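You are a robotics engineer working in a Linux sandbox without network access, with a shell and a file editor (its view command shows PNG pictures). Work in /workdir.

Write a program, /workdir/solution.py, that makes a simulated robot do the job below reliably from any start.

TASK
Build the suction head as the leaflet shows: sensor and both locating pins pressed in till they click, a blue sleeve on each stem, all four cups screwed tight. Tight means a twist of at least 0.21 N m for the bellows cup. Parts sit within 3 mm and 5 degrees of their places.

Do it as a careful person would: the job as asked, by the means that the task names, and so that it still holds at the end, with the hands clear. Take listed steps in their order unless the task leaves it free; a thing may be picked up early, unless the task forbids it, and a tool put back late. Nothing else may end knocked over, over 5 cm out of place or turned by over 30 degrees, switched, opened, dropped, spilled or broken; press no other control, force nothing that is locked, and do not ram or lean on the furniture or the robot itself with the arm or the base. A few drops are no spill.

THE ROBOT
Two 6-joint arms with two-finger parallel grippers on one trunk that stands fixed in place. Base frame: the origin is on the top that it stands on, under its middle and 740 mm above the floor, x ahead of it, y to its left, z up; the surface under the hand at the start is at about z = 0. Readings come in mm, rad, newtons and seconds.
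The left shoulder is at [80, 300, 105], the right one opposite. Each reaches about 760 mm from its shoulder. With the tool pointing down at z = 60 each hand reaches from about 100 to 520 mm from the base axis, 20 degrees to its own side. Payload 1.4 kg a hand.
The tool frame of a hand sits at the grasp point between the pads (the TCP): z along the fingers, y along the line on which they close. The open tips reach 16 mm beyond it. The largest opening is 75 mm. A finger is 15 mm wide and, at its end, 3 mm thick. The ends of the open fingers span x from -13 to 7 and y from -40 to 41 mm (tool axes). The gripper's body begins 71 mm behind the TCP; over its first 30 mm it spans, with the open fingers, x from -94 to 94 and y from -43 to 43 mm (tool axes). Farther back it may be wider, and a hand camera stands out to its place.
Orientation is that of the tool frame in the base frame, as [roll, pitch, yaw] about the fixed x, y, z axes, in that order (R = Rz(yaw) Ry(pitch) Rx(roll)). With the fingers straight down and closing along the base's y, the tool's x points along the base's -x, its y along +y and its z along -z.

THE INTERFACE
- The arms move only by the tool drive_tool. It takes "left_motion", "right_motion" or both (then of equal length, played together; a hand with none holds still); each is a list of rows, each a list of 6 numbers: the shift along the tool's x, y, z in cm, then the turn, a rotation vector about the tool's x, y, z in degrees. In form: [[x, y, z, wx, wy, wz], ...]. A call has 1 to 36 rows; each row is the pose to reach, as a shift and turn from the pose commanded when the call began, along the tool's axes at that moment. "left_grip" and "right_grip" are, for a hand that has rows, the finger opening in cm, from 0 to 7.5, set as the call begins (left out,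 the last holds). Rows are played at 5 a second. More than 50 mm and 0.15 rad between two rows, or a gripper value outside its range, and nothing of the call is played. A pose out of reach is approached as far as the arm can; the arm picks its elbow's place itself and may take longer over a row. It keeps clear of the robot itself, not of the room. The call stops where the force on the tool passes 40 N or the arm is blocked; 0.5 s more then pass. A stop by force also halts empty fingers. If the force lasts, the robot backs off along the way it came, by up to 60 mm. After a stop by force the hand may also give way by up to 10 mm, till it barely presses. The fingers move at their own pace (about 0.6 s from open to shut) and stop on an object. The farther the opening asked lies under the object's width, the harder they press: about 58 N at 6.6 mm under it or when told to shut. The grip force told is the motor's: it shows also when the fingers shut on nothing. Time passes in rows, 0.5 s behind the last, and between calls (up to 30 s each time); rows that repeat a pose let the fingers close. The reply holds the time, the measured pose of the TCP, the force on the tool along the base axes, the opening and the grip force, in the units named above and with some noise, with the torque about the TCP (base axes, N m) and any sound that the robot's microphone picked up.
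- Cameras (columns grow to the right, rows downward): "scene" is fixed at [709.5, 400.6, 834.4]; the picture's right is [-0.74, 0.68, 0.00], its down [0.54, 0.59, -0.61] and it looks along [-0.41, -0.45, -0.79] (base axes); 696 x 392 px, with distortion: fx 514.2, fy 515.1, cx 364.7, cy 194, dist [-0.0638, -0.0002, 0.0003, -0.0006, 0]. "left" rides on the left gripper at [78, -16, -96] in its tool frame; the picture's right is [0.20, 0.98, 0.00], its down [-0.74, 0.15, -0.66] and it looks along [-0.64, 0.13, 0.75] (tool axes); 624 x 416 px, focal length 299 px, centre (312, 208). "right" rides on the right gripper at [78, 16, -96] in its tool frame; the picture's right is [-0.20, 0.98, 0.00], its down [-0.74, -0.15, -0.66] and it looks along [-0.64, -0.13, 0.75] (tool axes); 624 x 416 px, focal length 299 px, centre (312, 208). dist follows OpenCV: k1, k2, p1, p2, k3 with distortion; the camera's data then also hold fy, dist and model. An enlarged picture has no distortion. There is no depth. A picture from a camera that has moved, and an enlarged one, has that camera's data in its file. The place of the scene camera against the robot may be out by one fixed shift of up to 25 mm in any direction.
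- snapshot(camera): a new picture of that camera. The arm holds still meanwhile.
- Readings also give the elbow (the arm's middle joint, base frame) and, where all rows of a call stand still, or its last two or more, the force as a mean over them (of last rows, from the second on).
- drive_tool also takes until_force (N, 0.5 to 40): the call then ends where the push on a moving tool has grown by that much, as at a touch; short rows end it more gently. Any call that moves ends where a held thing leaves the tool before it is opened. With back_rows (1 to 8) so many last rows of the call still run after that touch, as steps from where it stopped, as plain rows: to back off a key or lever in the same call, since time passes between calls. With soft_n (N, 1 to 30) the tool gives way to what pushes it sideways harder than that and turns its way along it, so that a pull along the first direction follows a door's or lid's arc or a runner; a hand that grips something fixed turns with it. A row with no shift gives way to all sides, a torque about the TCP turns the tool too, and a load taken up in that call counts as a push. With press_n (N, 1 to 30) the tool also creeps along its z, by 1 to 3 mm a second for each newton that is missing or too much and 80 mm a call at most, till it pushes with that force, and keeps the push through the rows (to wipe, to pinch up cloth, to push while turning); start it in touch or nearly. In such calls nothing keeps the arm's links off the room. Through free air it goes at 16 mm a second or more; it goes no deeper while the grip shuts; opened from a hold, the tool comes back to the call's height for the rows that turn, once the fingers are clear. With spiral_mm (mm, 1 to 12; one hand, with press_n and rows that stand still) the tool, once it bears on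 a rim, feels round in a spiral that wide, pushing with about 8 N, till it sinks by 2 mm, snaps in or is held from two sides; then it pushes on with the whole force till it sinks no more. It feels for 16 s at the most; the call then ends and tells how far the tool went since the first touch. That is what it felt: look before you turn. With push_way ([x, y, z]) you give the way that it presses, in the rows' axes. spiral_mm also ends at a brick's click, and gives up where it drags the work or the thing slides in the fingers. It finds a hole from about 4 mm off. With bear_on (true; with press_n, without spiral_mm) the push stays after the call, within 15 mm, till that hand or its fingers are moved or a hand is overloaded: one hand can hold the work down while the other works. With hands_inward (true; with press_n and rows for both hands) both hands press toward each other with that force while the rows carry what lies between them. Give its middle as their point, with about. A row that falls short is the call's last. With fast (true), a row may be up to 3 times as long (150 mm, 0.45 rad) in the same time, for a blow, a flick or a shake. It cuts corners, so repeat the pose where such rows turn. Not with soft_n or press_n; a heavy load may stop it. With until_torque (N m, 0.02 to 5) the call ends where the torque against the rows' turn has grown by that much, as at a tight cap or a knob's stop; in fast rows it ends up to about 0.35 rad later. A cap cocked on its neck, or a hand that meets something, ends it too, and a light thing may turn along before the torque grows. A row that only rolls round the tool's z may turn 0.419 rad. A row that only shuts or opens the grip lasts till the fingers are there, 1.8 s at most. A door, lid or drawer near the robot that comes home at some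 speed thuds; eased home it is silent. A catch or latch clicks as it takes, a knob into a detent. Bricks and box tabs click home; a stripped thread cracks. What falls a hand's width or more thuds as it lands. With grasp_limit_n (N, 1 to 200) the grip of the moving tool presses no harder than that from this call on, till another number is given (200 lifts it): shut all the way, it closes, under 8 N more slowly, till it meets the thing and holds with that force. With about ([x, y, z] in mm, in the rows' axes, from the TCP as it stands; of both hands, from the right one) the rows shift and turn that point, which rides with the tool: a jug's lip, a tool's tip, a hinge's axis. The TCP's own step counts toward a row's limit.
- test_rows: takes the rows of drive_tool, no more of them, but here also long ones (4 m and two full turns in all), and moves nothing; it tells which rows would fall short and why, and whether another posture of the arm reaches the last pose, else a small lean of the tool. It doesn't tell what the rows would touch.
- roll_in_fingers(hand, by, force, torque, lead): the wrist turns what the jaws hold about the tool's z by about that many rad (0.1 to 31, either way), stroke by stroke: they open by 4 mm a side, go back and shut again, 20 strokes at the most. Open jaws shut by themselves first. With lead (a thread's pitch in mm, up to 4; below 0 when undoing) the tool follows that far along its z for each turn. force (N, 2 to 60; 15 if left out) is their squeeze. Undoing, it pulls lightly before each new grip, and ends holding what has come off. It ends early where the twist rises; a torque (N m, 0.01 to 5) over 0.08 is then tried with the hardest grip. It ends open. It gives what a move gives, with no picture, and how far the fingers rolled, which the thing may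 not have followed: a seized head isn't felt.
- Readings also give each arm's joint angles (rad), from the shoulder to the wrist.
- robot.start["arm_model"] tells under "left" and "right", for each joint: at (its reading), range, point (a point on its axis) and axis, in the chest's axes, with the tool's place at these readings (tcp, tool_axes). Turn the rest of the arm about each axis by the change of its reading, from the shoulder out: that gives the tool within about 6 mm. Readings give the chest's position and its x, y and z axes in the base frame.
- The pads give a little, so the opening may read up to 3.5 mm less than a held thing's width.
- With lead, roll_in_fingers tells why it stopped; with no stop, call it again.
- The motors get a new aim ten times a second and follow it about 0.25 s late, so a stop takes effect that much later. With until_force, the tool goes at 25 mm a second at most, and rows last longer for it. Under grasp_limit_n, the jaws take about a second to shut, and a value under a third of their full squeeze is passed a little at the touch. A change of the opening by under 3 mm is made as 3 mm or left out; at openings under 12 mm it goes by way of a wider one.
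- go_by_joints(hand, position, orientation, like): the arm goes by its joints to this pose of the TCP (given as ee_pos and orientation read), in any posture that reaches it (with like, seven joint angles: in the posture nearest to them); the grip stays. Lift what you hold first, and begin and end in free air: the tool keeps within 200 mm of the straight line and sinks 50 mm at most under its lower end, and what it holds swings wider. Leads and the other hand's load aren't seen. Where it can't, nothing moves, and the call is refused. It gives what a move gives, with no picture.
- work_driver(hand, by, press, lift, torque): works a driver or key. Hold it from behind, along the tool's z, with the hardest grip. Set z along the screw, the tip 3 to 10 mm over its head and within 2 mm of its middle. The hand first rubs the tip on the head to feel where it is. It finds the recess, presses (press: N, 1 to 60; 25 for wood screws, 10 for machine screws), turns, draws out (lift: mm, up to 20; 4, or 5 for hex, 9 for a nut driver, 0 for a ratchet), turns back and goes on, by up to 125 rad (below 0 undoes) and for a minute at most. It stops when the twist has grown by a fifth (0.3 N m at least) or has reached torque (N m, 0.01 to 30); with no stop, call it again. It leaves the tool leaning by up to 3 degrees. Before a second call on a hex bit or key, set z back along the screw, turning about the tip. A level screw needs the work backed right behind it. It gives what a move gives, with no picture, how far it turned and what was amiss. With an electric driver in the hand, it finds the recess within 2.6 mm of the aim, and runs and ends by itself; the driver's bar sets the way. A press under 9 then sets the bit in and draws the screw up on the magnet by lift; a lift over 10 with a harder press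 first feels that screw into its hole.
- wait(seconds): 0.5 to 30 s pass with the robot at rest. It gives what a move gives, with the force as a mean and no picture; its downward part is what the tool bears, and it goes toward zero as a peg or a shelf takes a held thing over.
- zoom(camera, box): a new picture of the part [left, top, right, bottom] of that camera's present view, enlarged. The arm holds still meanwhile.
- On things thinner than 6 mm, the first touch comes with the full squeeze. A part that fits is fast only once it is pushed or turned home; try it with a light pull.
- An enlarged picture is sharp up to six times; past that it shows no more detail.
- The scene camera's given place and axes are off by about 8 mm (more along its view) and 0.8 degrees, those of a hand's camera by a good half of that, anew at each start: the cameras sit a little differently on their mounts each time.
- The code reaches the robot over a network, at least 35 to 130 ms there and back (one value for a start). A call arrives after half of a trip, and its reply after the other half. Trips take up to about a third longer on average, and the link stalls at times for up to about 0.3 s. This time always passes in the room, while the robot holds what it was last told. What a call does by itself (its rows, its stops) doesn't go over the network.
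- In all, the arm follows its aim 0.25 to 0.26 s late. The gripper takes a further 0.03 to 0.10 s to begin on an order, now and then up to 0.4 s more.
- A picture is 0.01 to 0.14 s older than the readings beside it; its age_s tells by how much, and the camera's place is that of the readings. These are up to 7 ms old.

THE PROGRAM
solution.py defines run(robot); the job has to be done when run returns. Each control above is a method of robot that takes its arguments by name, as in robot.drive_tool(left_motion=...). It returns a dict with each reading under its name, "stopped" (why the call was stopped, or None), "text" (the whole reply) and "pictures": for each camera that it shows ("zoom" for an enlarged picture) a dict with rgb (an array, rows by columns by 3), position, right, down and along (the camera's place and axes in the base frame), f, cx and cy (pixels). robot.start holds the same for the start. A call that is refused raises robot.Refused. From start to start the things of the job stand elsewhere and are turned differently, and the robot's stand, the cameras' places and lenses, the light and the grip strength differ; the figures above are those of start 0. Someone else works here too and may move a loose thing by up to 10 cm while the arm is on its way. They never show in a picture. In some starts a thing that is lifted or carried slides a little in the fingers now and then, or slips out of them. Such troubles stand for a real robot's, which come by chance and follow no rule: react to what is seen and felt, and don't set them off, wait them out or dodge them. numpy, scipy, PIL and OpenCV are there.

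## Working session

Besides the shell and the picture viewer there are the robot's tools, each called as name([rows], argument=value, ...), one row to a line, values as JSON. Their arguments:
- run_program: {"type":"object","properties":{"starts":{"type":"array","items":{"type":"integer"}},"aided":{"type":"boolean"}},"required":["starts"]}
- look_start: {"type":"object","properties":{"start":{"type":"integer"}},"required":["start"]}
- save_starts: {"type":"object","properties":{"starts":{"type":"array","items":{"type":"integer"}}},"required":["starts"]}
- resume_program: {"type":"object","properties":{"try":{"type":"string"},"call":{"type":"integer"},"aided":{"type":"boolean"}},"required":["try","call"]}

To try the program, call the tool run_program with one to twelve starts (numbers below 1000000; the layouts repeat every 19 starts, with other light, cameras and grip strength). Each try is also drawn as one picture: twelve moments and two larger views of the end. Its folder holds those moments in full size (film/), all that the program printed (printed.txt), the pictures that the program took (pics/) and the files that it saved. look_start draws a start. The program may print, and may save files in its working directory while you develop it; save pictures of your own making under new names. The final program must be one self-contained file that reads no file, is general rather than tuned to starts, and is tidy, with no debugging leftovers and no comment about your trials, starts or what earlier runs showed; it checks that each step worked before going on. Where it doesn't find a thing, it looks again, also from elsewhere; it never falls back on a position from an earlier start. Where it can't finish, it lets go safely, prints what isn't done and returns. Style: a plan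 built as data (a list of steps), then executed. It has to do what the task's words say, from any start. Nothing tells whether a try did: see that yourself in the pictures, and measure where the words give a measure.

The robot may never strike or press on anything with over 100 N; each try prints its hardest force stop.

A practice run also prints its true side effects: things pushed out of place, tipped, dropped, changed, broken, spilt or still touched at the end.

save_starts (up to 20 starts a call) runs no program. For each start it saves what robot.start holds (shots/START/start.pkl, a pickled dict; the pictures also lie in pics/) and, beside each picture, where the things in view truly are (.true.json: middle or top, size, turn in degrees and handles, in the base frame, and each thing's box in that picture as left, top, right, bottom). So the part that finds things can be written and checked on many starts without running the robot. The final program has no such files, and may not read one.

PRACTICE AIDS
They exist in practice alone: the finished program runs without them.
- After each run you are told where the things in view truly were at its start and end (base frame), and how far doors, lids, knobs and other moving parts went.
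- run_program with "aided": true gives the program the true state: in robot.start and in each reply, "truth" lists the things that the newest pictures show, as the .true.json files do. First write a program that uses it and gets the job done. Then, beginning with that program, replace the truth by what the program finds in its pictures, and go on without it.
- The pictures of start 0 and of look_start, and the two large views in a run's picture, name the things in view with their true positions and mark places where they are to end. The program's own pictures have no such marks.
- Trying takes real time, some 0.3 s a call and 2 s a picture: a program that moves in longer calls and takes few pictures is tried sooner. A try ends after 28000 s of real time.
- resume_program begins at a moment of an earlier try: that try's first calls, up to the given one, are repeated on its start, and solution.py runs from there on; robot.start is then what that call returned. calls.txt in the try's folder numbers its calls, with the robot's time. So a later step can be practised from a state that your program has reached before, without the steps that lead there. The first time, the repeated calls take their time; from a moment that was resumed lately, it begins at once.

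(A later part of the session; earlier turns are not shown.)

run_program(starts=[101,263,224,270,308,271,217,289,212,255,265,232])

```text
start 101: the program ran to its end; ended at 1742 s after 954 calls; force stops 0; side effects: none; picture: runs/033_start101/film.png
truly, at the start (base frame, mm): spacer sleeve middle [273.0, -99.0, 11.0], turned -34.0 degrees; spacer sleeve middle [360.0, -63.0, 11.0], turned -21.0 degrees; spacer sleeve middle [377.0, -381.0, 11.0], turned -45.0 degrees; spacer sleeve middle [445.0, -405.0, 11.0], turned -19.0 degrees; bellows cup middle [231.0, 4.0, 19.0], turned -97.0 degrees; bellows cup middle [70.0, -73.0, 19.0], turned -151.0 degrees; bellows cup middle [463.0, -456.0, 19.0], turned -140.0 degrees; locating pin middle [520.0, -202.0, 37.0], turned -134.0 degrees; locating pin middle [599.0, -279.0, 37.0], turned -134.0 degrees; part sensor middle [559.0, -241.0, 36.0], turned -134.0 degrees; pin holder middle [559.0, -241.0, 10.0], turned -44.0 degrees; leaflet middle [503.0, 33.0, 133.0], turned -47.0 degrees
truly, at the end (base frame, mm): spacer sleeve middle [432.0, -215.0, 69.0], turned 127.0 degrees; spacer sleeve middle [382.0, -265.0, 69.0], turned -125.0 degrees; spacer sleeve middle [286.0, -169.0, 69.0], turned 12.0 degrees; spacer sleeve middle [336.0, -118.0, 69.0], turned 4.0 degrees; bellows cup middle [286.0, -170.0, 98.0], turned -8.0 degrees; bellows cup middle [70.0, -73.0, 19.0], turned -151.0 degrees; bellows cup middle [337.0, -119.0, 98.0], turned 60.0 degrees; bellows cup middle [382.0, -266.0, 98.0], turned 20.0 degrees; locating pin middle [329.0, -222.0, 75.0], turned 3.0 degrees; locating pin middle [388.0, -163.0, 75.0], turned 158.0 degrees; part sensor middle [359.0, -192.0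, 74.0], turned -94.0 degrees; leaflet middle [503.0, 33.0, 133.0], turned -47.0 degrees; pin holder middle [559.0, -241.0, 10.0], turned -44.0 degrees
SETBACK sleeve (-68, 36) the sleeve is no longer under the fingers
! slid [ 0.77  0.01 -4.76] [ 0.07 -2.16] 0.88 0.90 #118
SETBACK cup (68, 36) no cup is to be found within reach
SETBACK cup (68, 36) no cup is to be found within reach
SETBACK cup (68, 36) no cup is to be found within reach
SETBACK cup (68, 36) no cup is to be found within reach
SETBACK cup (68, 36) no cup is to be found within reach
SETBACK cup (68, 36) no cup is to be found within reach
SETBACK cup (68, 36) no cup is to be found within reach
SETBACK cup (68, 36) no cup is to be found within reach
SETBACK cup (68, 36) no cup is to be found within reach
SETBACK cup (68, 36) no cup is to be found within reach
Stopped: no cup is to be found within reach. Not done: screw cup 4 tight.
cpu 159 calls 954

start 263: the program ran to its end; ended at 1231 s after 618 calls; force stops 0; side effects: none; picture: runs/033_start263/film.png
truly, at the start (base frame, mm): spacer sleeve middle [218.0, -185.0, 11.0], turned -41.0 degrees; spacer sleeve middle [156.0, -136.0, 11.0], turned -82.0 degrees; spacer sleeve middle [329.0, -302.0, 11.0], turned -56.0 degrees; spacer sleeve middle [368.0, -341.0, 11.0], turned -34.0 degrees; bellows cup middle [71.0, -103.0, 19.0], turned -111.0 degrees; bellows cup middle [169.0, 20.0, 19.0], turned -126.0 degrees; bellows cup middle [425.0, -510.0, 19.0], turned -168.0 degrees; bellows cup middle [509.0, -383.0, 19.0], turned -165.0 degrees; locating pin middle [553.0, -318.0, 37.0], turned -132.0 degrees; locating pin middle [635.0, -391.0, 37.0], turned -132.0 degrees; part sensor middle [594.0, -354.0, 36.0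], turned -132.0 degrees; leaflet middle [456.0, -16.0, 133.0], turned -57.0 degrees
truly, at the end (base frame, mm): spacer sleeve middle [433.0, -215.0, 69.0], turned 119.0 degrees; spacer sleeve middle [285.0, -170.0, 69.0], turned -100.0 degrees; spacer sleeve middle [381.0, -266.0, 69.0], turned 69.0 degrees; spacer sleeve middle [337.0, -118.0, 69.0], turned 62.0 degrees; bellows cup middle [382.0, -266.0, 98.0], turned -142.0 degrees; bellows cup middle [337.0, -119.0, 98.0], turned -74.0 degrees; bellows cup middle [286.0, -170.0, 98.0], turned -14.0 degrees; bellows cup middle [433.0, -215.0, 98.0], turned -44.0 degrees; locating pin middle [330.0, -222.0, 75.0], turned -122.0 degrees; locating pin middle [389.0, -163.0, 75.0], turned -168.0 degrees; part sensor middle [359.0, -192.0, 74.0], turned -91.0 degrees; leaflet middle [456.0, -16.0, 133.0], turned -57.0 degrees; pin holder middle [594.0, -354.0, 10.0], turned -42.0 degrees
! slid [-0.6  -0.17  0.16] [0.84 0.29] 0.85 0.93 #89
The suction head is built.
cpu 98 calls 618

start 224: the program ran to its end; ended at 1318 s after 685 calls; force stops 0; side effects: none; picture: runs/033_start224/film.png
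truly, at the start (base frame, mm): spacer sleeve middle [196.0, -147.0, 11.0], turned -74.0 degrees; spacer sleeve middle [255.0, -95.0, 11.0], turned -18.0 degrees; spacer sleeve middle [473.0, -392.0, 11.0], turned -76.0 degrees; spacer sleeve middle [432.0, -322.0, 11.0], turned -20.0 degrees; bellows cup middle [119.0, -174.0, 19.0], turned -173.0 degrees; bellows cup middle [587.0, -414.0, 19.0], turned -107.0 degrees; bellows cup middle [525.0, -453.0, 19.0], turned -162.0 degrees; locating pin middle [475.0, -232.0, 37.0], turned -104.0 degrees; locating pin middle [582.0, -258.0, 37.0], turned -104.0 degrees; part sensor middle [528.0, -245.0, 36.0], turned -104.0 degrees; leaflet middle [517.0, 34.0, 133.0], turned -44.0 degrees
truly, at the end (base frame, mm): spacer sleeve middle [285.0, -169.0, 69.0], turned -117.0 degrees; spacer sleeve middle [432.0, -214.0, 69.0], turned 124.0 degrees; spacer sleeve middle [382.0, -265.0, 69.0], turned -100.0 degrees; spacer sleeve middle [336.0, -119.0, 69.0], turned 56.0 degrees; bellows cup middle [337.0, -119.0, 98.0], turned -75.0 degrees; bellows cup middle [286.0, -170.0, 98.0], turned -81.0 degrees; bellows cup middle [433.0, -215.0, 98.0], turned -26.0 degrees; bellows cup middle [382.0, -266.0, 98.0], turned 3.0 degrees; locating pin middle [329.0, -222.0, 75.0], turned -165.0 degrees; locating pin middle [389.0, -163.0, 75.0], turned -75.0 degrees; part sensor middle [359.0, -192.0, 74.0], turned 34.0 degrees; pin holder middle [528.0, -245.0, 10.0], turned -14.0 degrees; leaflet middle [517.0, 34.0, 133.0], turned -44.0 degrees
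! missed cup
The suction head is built.
cpu 117 calls 685

start 270: the program ran to its end; ended at 1386 s after 703 calls; force stops 0; side effects: none; picture: runs/033_start270/film.png
truly, at the start (base frame, mm): spacer sleeve middle [307.0, 236.0, 11.0], turned -95.0 degrees; spacer sleeve middle [338.0, 291.0, 11.0], turned -123.0 degrees; spacer sleeve middle [105.0, -21.0, 11.0], turned -86.0 degrees; bellows cup middle [251.0, 243.0, 19.0], turned 142.0 degrees; bellows cup middle [426.0, 267.0, 19.0], turned -165.0 degrees; bellows cup middle [212.0, -161.0, 19.0], turned -148.0 degrees; locating pin middle [430.0, -124.0, 37.0], turned 150.0 degrees; locating pin middle [374.0, -219.0, 37.0], turned 150.0 degrees; part sensor middle [402.0, -171.0, 36.0], turned 150.0 degrees; pin holder middle [402.0, -171.0, 10.0], turned -120.0 degrees; leaflet middle [566.0, 223.0, 133.0], turned -90.0 degrees
truly, at the end (base frame, mm): spacer sleeve middle [353.0, 42.0, 69.0], turned 23.0 degrees; spacer sleeve middle [354.0, 179.0, 69.0], turned 175.0 degrees; spacer sleeve middle [281.0, 178.0, 69.0], turned -6.0 degrees; spacer sleeve middle [282.0, 41.0, 69.0], turned 60.0 degrees; bellows cup middle [282.0, 42.0, 98.0], turned 67.0 degrees; bellows cup middle [282.0, 178.0, 98.0], turned -180.0 degrees; bellows cup middle [354.0, 42.0, 98.0], turned -77.0 degrees; bellows cup middle [354.0, 178.0, 98.0], turned -99.0 degrees; locating pin middle [359.0, 110.0, 75.0], turned -156.0 degrees; locating pin middle [276.0, 110.0, 75.0], turned 169.0 degrees; part sensor middle [318.0, 110.0, 74.0], turned 151.0 degrees; pin holder middle [402.0, -171.0, 10.0], turned -120.0 degrees; leaflet middle [566.0, 223.0, 133.0], turned -90.0 degrees
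! other grasp 36 heading -42 slant 0 cost 11.42
! set down [193.26 -52.53   0.  ] heading 110 tip 0
! other grasp -14 heading 111 slant 18 cost 9.35
The suction head is built.
cpu 98 calls 703

start 308: the program ran to its end; ended at 1474 s after 736 calls; force stops 0; side effects: none; picture: runs/033_start308/film.png
truly, at the start (base frame, mm): spacer sleeve middle [307.0, 236.0, 11.0], turned -95.0 degrees; spacer sleeve middle [338.0, 291.0, 11.0], turned -123.0 degrees; spacer sleeve middle [105.0, -21.0, 11.0], turned -86.0 degrees; spacer sleeve middle [235.0, 20.0, 11.0], turned -50.0 degrees; bellows cup middle [251.0, 243.0, 19.0], turned 142.0 degrees; bellows cup middle [426.0, 267.0, 19.0], turned -165.0 degrees; locating pin middle [430.0, -124.0, 37.0], turned 150.0 degrees; locating pin middle [374.0, -219.0, 37.0], turned 150.0 degrees; part sensor middle [402.0, -171.0, 36.0], turned 150.0 degrees; pin holder middle [402.0, -171.0, 10.0], turned -120.0 degrees; leaflet middle [566.0, 223.0, 133.0], turned -90.0 degrees
truly, at the end (base frame, mm): spacer sleeve middle [353.0, 42.0, 69.0], turned 14.0 degrees; spacer sleeve middle [354.0, 178.0, 69.0], turned 175.0 degrees; spacer sleeve middle [283.0, 178.0, 69.0], turned -6.0 degrees; spacer sleeve middle [281.0, 42.0, 69.0], turned 68.0 degrees; bellows cup middle [282.0, 42.0, 98.0], turned 57.0 degrees; bellows cup middle [282.0, 178.0, 98.0], turned 170.0 degrees; bellows cup middle [354.0, 42.0, 98.0], turned -79.0 degrees; bellows cup middle [354.0, 178.0, 98.0], turned -101.0 degrees; locating pin middle [360.0, 109.0, 75.0], turned -156.0 degrees; locating pin middle [276.0, 110.0, 75.0], turned 170.0 degrees; part sensor middle [318.0, 110.0, 74.0], turned 151.0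 degrees; pin holder middle [402.0, -171.0, 10.0], turned -120.0 degrees; leaflet middle [566.0, 223.0, 133.0], turned -90.0 degrees
SETBACK sensor (0, 0) the left arm stopped: stopped in row 7 (left hand): the arm was blocked; the commanded pose is now the measured one
! set down [194.34 -52.4    0.  ] heading 110 tip 0
SETBACK sleeve (68, -36) the left arm stopped: stopped in row 6 (left hand): the held thing left the tool; the commanded pose is now the measured one
lost 0.00 [ 18.95 -48.43 -46.05] 
! other grasp -14 heading 111 slant 18 cost 9.39
The suction head is built.
cpu 107 calls 736

start 271: the program ran to its end; ended at 1552 s after 769 calls; force stops 0; side effects: none; picture: runs/033_start271/film.png
truly, at the start (base frame, mm): spacer sleeve middle [115.0, -125.0, 11.0], turned -23.0 degrees; spacer sleeve middle [371.0, -52.0, 11.0], turned -48.0 degrees; spacer sleeve middle [320.0, -431.0, 11.0], turned -51.0 degrees; bellows cup middle [52.0, -77.0, 19.0], turned -101.0 degrees; bellows cup middle [311.0, 4.0, 19.0], turned -140.0 degrees; bellows cup middle [381.0, -412.0, 19.0], turned -113.0 degrees; bellows cup middle [474.0, -448.0, 19.0], turned -168.0 degrees; locating pin middle [553.0, -276.0, 37.0], turned -149.0 degrees; locating pin middle [609.0, -371.0, 37.0], turned -149.0 degrees; part sensor middle [581.0, -324.0, 36.0], turned -149.0 degrees; leaflet middle [548.0, -19.0, 133.0], turned -44.0 degrees
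truly, at the end (base frame, mm): spacer sleeve middle [285.0, -170.0, 69.0], turned -53.0 degrees; spacer sleeve middle [382.0, -265.0, 69.0], turned -16.0 degrees; spacer sleeve middle [336.0, -118.0, 69.0], turned 71.0 degrees; spacer sleeve middle [433.0, -215.0, 69.0], turned -68.0 degrees; bellows cup middle [382.0, -266.0, 98.0], turned -87.0 degrees; bellows cup middle [433.0, -215.0, 98.0], turned -38.0 degrees; bellows cup middle [286.0, -170.0, 98.0], turned 32.0 degrees; bellows cup middle [337.0, -119.0, 98.0], turned 9.0 degrees; locating pin middle [330.0, -222.0, 75.0], turned -118.0 degrees; locating pin middle [388.0, -162.0, 75.0], turned 168.0 degrees; part sensor middle [359.0, -192.0, 74.0], turned -147.0 degrees; leaflet middle [548.0, -19.0, 133.0], turned -44.0 degrees; pin holder middle [581.0, -323.0, 10.0], turned -59.0 degrees
! slid [-0.31  0.1  -0.42] [ 0.57 -0.34] 0.75 0.79 #33
! slid [ 0.64 -0.06 -3.35] [0.21 0.3 ] 0.76 0.77 #54
! slid [ 0.71 -0.02  0.27] [ 0.02 -3.5 ] 0.83 0.83 #89
! slid [ 4.47  0.01 -6.13] [ 0.14 -1.38] 0.31 0.82 #134
! slid [ 0.64  0.   -3.45] [-0.48 -1.34] 0.73 0.74 #148
SETBACK cup (68, 36) the right arm stopped: stopped in row 9 (right hand): the held thing left the tool; the commanded pose is now the measured one
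lost 0.00 [-240.44   69.64  -24.8 ] 
SETBACK cup (68, 36) there is no place to set the cup down
SETBACK cup (68, 36) there is no place to set the cup down
! set down [186.73  32.03   0.  ] heading -65 tip -90
! set down [186.73  32.03   0.  ] heading -5 tip -18
The suction head is built.
cpu 173 calls 769

start 217: the program ran to its end; ended at 1244 s after 643 calls; force stops 0; side effects: none; picture: runs/033_start217/film.png
truly, at the start (base frame, mm): spacer sleeve middle [251.0, -24.0, 11.0], turned -82.0 degrees; spacer sleeve middle [319.0, -12.0, 11.0], turned -61.0 degrees; spacer sleeve middle [376.0, -442.0, 11.0], turned -26.0 degrees; spacer sleeve middle [398.0, -361.0, 11.0], turned -8.0 degrees; bellows cup middle [127.0, -66.0, 19.0], turned -119.0 degrees; bellows cup middle [158.0, -196.0, 19.0], turned -109.0 degrees; bellows cup middle [425.0, -483.0, 19.0], turned -104.0 degrees; bellows cup middle [570.0, -387.0, 19.0], turned -152.0 degrees; locating pin middle [487.0, -178.0, 37.0], turned -151.0 degrees; locating pin middle [540.0, -274.0, 37.0], turned -151.0 degrees; part sensor middle [513.0, -226.0, 36.0], turned -151.0 degrees; leaflet middle [560.0, 0.0, 133.0], turned -46.0 degrees
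truly, at the end (base frame, mm): spacer sleeve middle [336.0, -118.0, 69.0], turned -126.0 degrees; spacer sleeve middle [381.0, -266.0, 69.0], turned -153.0 degrees; spacer sleeve middle [433.0, -215.0, 69.0], turned -146.0 degrees; spacer sleeve middle [285.0, -170.0, 69.0], turned 43.0 degrees; bellows cup middle [286.0, -170.0, 98.0], turned -69.0 degrees; bellows cup middle [382.0, -266.0, 98.0], turned -92.0 degrees; bellows cup middle [337.0, -119.0, 98.0], turned 58.0 degrees; bellows cup middle [433.0, -215.0, 98.0], turned -75.0 degrees; locating pin middle [329.0, -222.0, 75.0], turned 29.0 degrees; locating pin middle [389.0, -163.0, 75.0], turned -14.0 degrees; part sensor middle [359.0, -192.0, 74.0], turned 116.0 degrees; pin holder middle [513.0, -226.0, 10.0], turned -61.0 degrees; leaflet middle [560.0, 0.0, 133.0], turned -46.0 degrees
! slid [ 0.88 -0.11  0.84] [ 0.61 -0.29] 0.76 0.81 #30
! slid [-1.26 -0.22 -1.72] [-0.3   0.11] 0.84 0.86 #47
The suction head is built.
cpu 102 calls 643

start 289: the program ran to its end; ended at 1370 s after 685 calls; force stops 0; side effects: none; picture: runs/033_start289/film.png
truly, at the start (base frame, mm): spacer sleeve middle [307.0, 236.0, 11.0], turned -95.0 degrees; spacer sleeve middle [338.0, 291.0, 11.0], turned -123.0 degrees; spacer sleeve middle [105.0, -21.0, 11.0], turned -86.0 degrees; spacer sleeve middle [235.0, 20.0, 11.0], turned -50.0 degrees; bellows cup middle [251.0, 243.0, 19.0], turned 142.0 degrees; bellows cup middle [426.0, 267.0, 19.0], turned -165.0 degrees; bellows cup middle [294.0, -210.0, 19.0], turned -169.0 degrees; bellows cup middle [212.0, -161.0, 19.0], turned -148.0 degrees; locating pin middle [430.0, -124.0, 37.0], turned 150.0 degrees; locating pin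 middle [374.0, -219.0, 37.0], turned 150.0 degrees; part sensor middle [402.0, -171.0, 36.0], turned 150.0 degrees; pin holder middle [402.0, -171.0, 10.0], turned -120.0 degrees; leaflet middle [566.0, 223.0, 133.0], turned -90.0 degrees
truly, at the end (base frame, mm): spacer sleeve middle [353.0, 42.0, 69.0], turned 28.0 degrees; spacer sleeve middle [282.0, 179.0, 69.0], turned -6.0 degrees; spacer sleeve middle [281.0, 42.0, 69.0], turned 68.0 degrees; bellows cup middle [282.0, 42.0, 98.0], turned 55.0 degrees; bellows cup middle [282.0, 178.0, 98.0], turned 169.0 degrees; bellows cup middle [354.0, 42.0, 98.0], turned -77.0 degrees; bellows cup middle [354.0, 178.0, 98.0], turned -102.0 degrees; locating pin middle [360.0, 109.0, 75.0], turned -154.0 degrees; locating pin middle [276.0, 110.0, 75.0], turned 35.0 degrees; part sensor middle [318.0, 110.0, 74.0], turned 150.0 degrees; pin holder middle [402.0, -171.0, 10.0], turned -120.0 degrees; leaflet middle [566.0, 223.0, 133.0], turned -90.0 degrees
! set down [195.23 -92.59   0.  ] heading 57 tip 0
! other grasp -14 heading 93 slant 18 cost 9.65
The suction head is built.
cpu 106 calls 685

start 212: the program ran to its end; ended at 1330 s after 686 calls; force stops 0; side effects: none; picture: runs/033_start212/film.png
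truly, at the start (base frame, mm): spacer sleeve middle [232.0, 283.0, 11.0], turned -150.0 degrees; spacer sleeve middle [436.0, 216.0, 11.0], turned -102.0 degrees; spacer sleeve middle [79.0, -10.0, 11.0], turned -109.0 degrees; bellows cup middle [309.0, 311.0, 19.0], turned 148.0 degrees; bellows cup middle [454.0, 311.0, 19.0], turned 109.0 degrees; bellows cup middle [60.0, -147.0, 19.0], turned 116.0 degrees; bellows cup middle [93.0, -92.0, 19.0], turned 131.0 degrees; locating pin middle [298.0, -79.0, 37.0], turned 125.0 degrees; locating pin middle [208.0, -142.0, 37.0], turned 125.0 degrees; part sensor middle [253.0, -111.0, 36.0], turned 125.0 degrees; pin holder middle [253.0, -111.0, 10.0], turned -145.0 degrees; leaflet middle [578.0, 48.0, 133.0], turned -123.0 degrees
truly, at the end (base frame, mm): spacer sleeve middle [376.0, 87.0, 69.0], turned -36.0 degrees; spacer sleeve middle [325.0, 138.0, 69.0], turned -133.0 degrees; spacer sleeve middle [279.0, -8.0, 69.0], turned -94.0 degrees; bellows cup middle [376.0, 88.0, 98.0], turned -156.0 degrees; bellows cup middle [325.0, 139.0, 98.0], turned 175.0 degrees; bellows cup middle [280.0, -8.0, 98.0], turned -134.0 degrees; bellows cup middle [229.0, 42.0, 98.0], turned 93.0 degrees; locating pin middle [273.0, 95.0, 75.0], turned 172.0 degrees; locating pin middle [332.0, 35.0, 75.0], turned 131.0 degrees; part sensor middle [303.0, 65.0, 74.0], turned 47.0 degrees; pin holder middle [253.0, -110.0, 10.0], turned -145.0 degrees; leaflet middle [578.0, 48.0, 133.0], turned -123.0 degrees
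! slid [ 0.87  0.32 -1.42] [-0.53  0.84] 0.52 0.54 #19
! other grasp -14 heading 42 slant 0 cost 9.15
! slid [ 1.35  0.1  -0.55] [-0.55 -0.44] 0.84 0.84 #104
! other grasp 28 heading -109 slant 0 cost 12.43
The suction head is built.
cpu 123 calls 686

start 255: the program ran to its end; ended at 1537 s after 837 calls; force stops 0; side effects: none; picture: runs/033_start255/film.png
truly, at the start (base frame, mm): spacer sleeve middle [251.0, -24.0, 11.0], turned -82.0 degrees; spacer sleeve middle [319.0, -12.0, 11.0], turned -61.0 degrees; spacer sleeve middle [376.0, -442.0, 11.0], turned -26.0 degrees; spacer sleeve middle [398.0, -361.0, 11.0], turned -8.0 degrees; bellows cup middle [127.0, -66.0, 19.0], turned -119.0 degrees; bellows cup middle [158.0, -196.0, 19.0], turned -109.0 degrees; bellows cup middle [425.0, -483.0, 19.0], turned -104.0 degrees; bellows cup middle [570.0, -387.0, 19.0], turned -152.0 degrees; locating pin middle [487.0, -178.0, 37.0], turned -151.0 degrees; locating pin middle [540.0, -274.0, 37.0], turned -151.0 degrees; part sensor middle [513.0, -226.0, 36.0], turned -151.0 degrees; leaflet middle [560.0, 0.0, 133.0], turned -46.0 degrees
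truly, at the end (base frame, mm): spacer sleeve middle [336.0, -118.0, 69.0], turned -60.0 degrees; spacer sleeve middle [381.0, -265.0, 69.0], turned -47.0 degrees; spacer sleeve middle [432.0, -215.0, 69.0], turned -168.0 degrees; spacer sleeve middle [286.0, -169.0, 69.0], turned 43.0 degrees; bellows cup middle [286.0, -170.0, 98.0], turned -68.0 degrees; bellows cup middle [382.0, -266.0, 98.0], turned -92.0 degrees; bellows cup middle [337.0, -119.0, 98.0], turned 53.0 degrees; bellows cup middle [433.0, -215.0, 98.0], turned 8.0 degrees; locating pin middle [330.0, -222.0, 75.0], turned 21.0 degrees; locating pin middle [389.0, -163.0, 75.0], turned -7.0 degrees; part sensor middle [359.0, -192.0, 74.0], turned 115.0 degrees; pin holder middle [513.0, -226.0, 10.0], turned -61.0 degrees; leaflet middle [560.0, 0.0, 133.0], turned -46.0 degrees
! slid [-1.52  0.05  1.09] [-0.26 -1.39] 0.60 0.61 #19
SETBACK cup (68, 36) the cup is not as it was
SETBACK cup (68, 36) no cup is to be found within reach
SETBACK cup (68, 36) no cup is to be found within reach
SETBACK cup (68, 36) no cup is to be found within reach
The suction head is built.
cpu 127 calls 837

start 265: the program ran to its end; ended at 1239 s after 645 calls; force stops 0; side effects: none; picture: runs/033_start265/film.png
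truly, at the start (base frame, mm): spacer sleeve middle [353.0, 398.0, 11.0], turned -63.0 degrees; spacer sleeve middle [207.0, 326.0, 11.0], turned -89.0 degrees; spacer sleeve middle [147.0, 101.0, 11.0], turned -73.0 degrees; spacer sleeve middle [226.0, 30.0, 11.0], turned -84.0 degrees; bellows cup middle [231.0, 470.0, 19.0], turned 172.0 degrees; bellows cup middle [297.0, 490.0, 19.0], turned -166.0 degrees; bellows cup middle [143.0, 47.0, 19.0], turned -147.0 degrees; bellows cup middle [438.0, -49.0, 19.0], turned 169.0 degrees; locating pin middle [413.0, 131.0, 37.0], turned -163.0 degrees; locating pin middle [445.0, 26.0, 37.0], turned -163.0 degrees; part sensor middle [429.0, 79.0, 36.0], turned -163.0 degrees; leaflet middle [594.0, 286.0, 133.0], turned -89.0 degrees; pin holder middle [429.0, 79.0, 10.0], turned -73.0 degrees
truly, at the end (base frame, mm): spacer sleeve middle [354.0, 142.0, 69.0], turned 170.0 degrees; spacer sleeve middle [281.0, 142.0, 69.0], turned -152.0 degrees; bellows cup middle [282.0, 142.0, 98.0], turned 107.0 degrees; bellows cup middle [354.0, 278.0, 98.0], turned -112.0 degrees; bellows cup middle [282.0, 278.0, 98.0], turned 16.0 degrees; bellows cup middle [354.0, 142.0, 98.0], turned -132.0 degrees; locating pin middle [360.0, 210.0, 75.0], turned -32.0 degrees; part sensor middle [318.0, 210.0, 74.0], turned 169.0 degrees; pin holder middle [429.0, 79.0, 10.0], turned -73.0 degrees; leaflet middle [594.0, 286.0, 133.0], turned -89.0 degrees
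! slid [1.47 0.47 0.58] [-0.55 -0.66] 0.56 0.59 #12
! slid [ 0.8   0.09 -1.85] [ 0.14 -0.73] 0.87 0.88 #108
The suction head is built.
cpu 97 calls 645

start 232: the program ran to its end; ended at 1500 s after 809 calls; force stops 0; side effects: none; picture: runs/033_start232/film.png
truly, at the start (base frame, mm): spacer sleeve middle [307.0, 236.0, 11.0], turned -95.0 degrees; spacer sleeve middle [338.0, 291.0, 11.0], turned -123.0 degrees; spacer sleeve middle [235.0, 20.0, 11.0], turned -50.0 degrees; bellows cup middle [251.0, 243.0, 19.0], turned 142.0 degrees; bellows cup middle [426.0, 267.0, 19.0], turned -165.0 degrees; bellows cup middle [294.0, -210.0, 19.0], turned -169.0 degrees; locating pin middle [430.0, -124.0, 37.0], turned 150.0 degrees; locating pin middle [374.0, -219.0, 37.0], turned 150.0 degrees; part sensor middle [402.0, -171.0, 36.0], turned 150.0 degrees; pin holder middle [402.0, -171.0, 10.0], turned -120.0 degrees; leaflet middle [566.0, 223.0, 133.0], turned -90.0 degrees
truly, at the end (base frame, mm): spacer sleeve middle [354.0, 43.0, 69.0], turned 33.0 degrees; spacer sleeve middle [354.0, 179.0, 69.0], turned 175.0 degrees; spacer sleeve middle [282.0, 178.0, 69.0], turned -6.0 degrees; spacer sleeve middle [282.0, 43.0, 69.0], turned 58.0 degrees; bellows cup middle [282.0, 42.0, 98.0], turned 52.0 degrees; bellows cup middle [282.0, 178.0, 98.0], turned 174.0 degrees; bellows cup middle [354.0, 42.0, 98.0], turned -90.0 degrees; bellows cup middle [354.0, 178.0, 98.0], turned -102.0 degrees; locating pin middle [275.0, 110.0, 75.0], turned -147.0 degrees; locating pin middle [360.0, 110.0, 75.0], turned -112.0 degrees; part sensor middle [318.0, 110.0, 74.0], turned 150.0 degrees; pin holder middle [402.0, -171.0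, 10.0], turned -120.0 degrees; leaflet middle [566.0, 223.0, 133.0], turned -90.0 degrees
! set down [151.39 -52.54   0.  ] heading 70 tip 0
SETBACK locating pin (0, -42) the locating pin is not as it was
SETBACK locating pin (0, -42) the locating pin is no longer under the fingers
SETBACK locating pin (0, 42) the locating pin is no longer under the fingers
SETBACK locating pin (0, 42) the locating pin is no longer under the fingers
SETBACK locating pin (0, 42) the locating pin is no longer under the fingers
SETBACK locating pin (0, 42) the locating pin is no longer under the fingers
! slid [-0.53  0.03 -8.57] [-0.21 -0.94] 0.27 0.76 #148
The suction head is built.
cpu 145 calls 809
```

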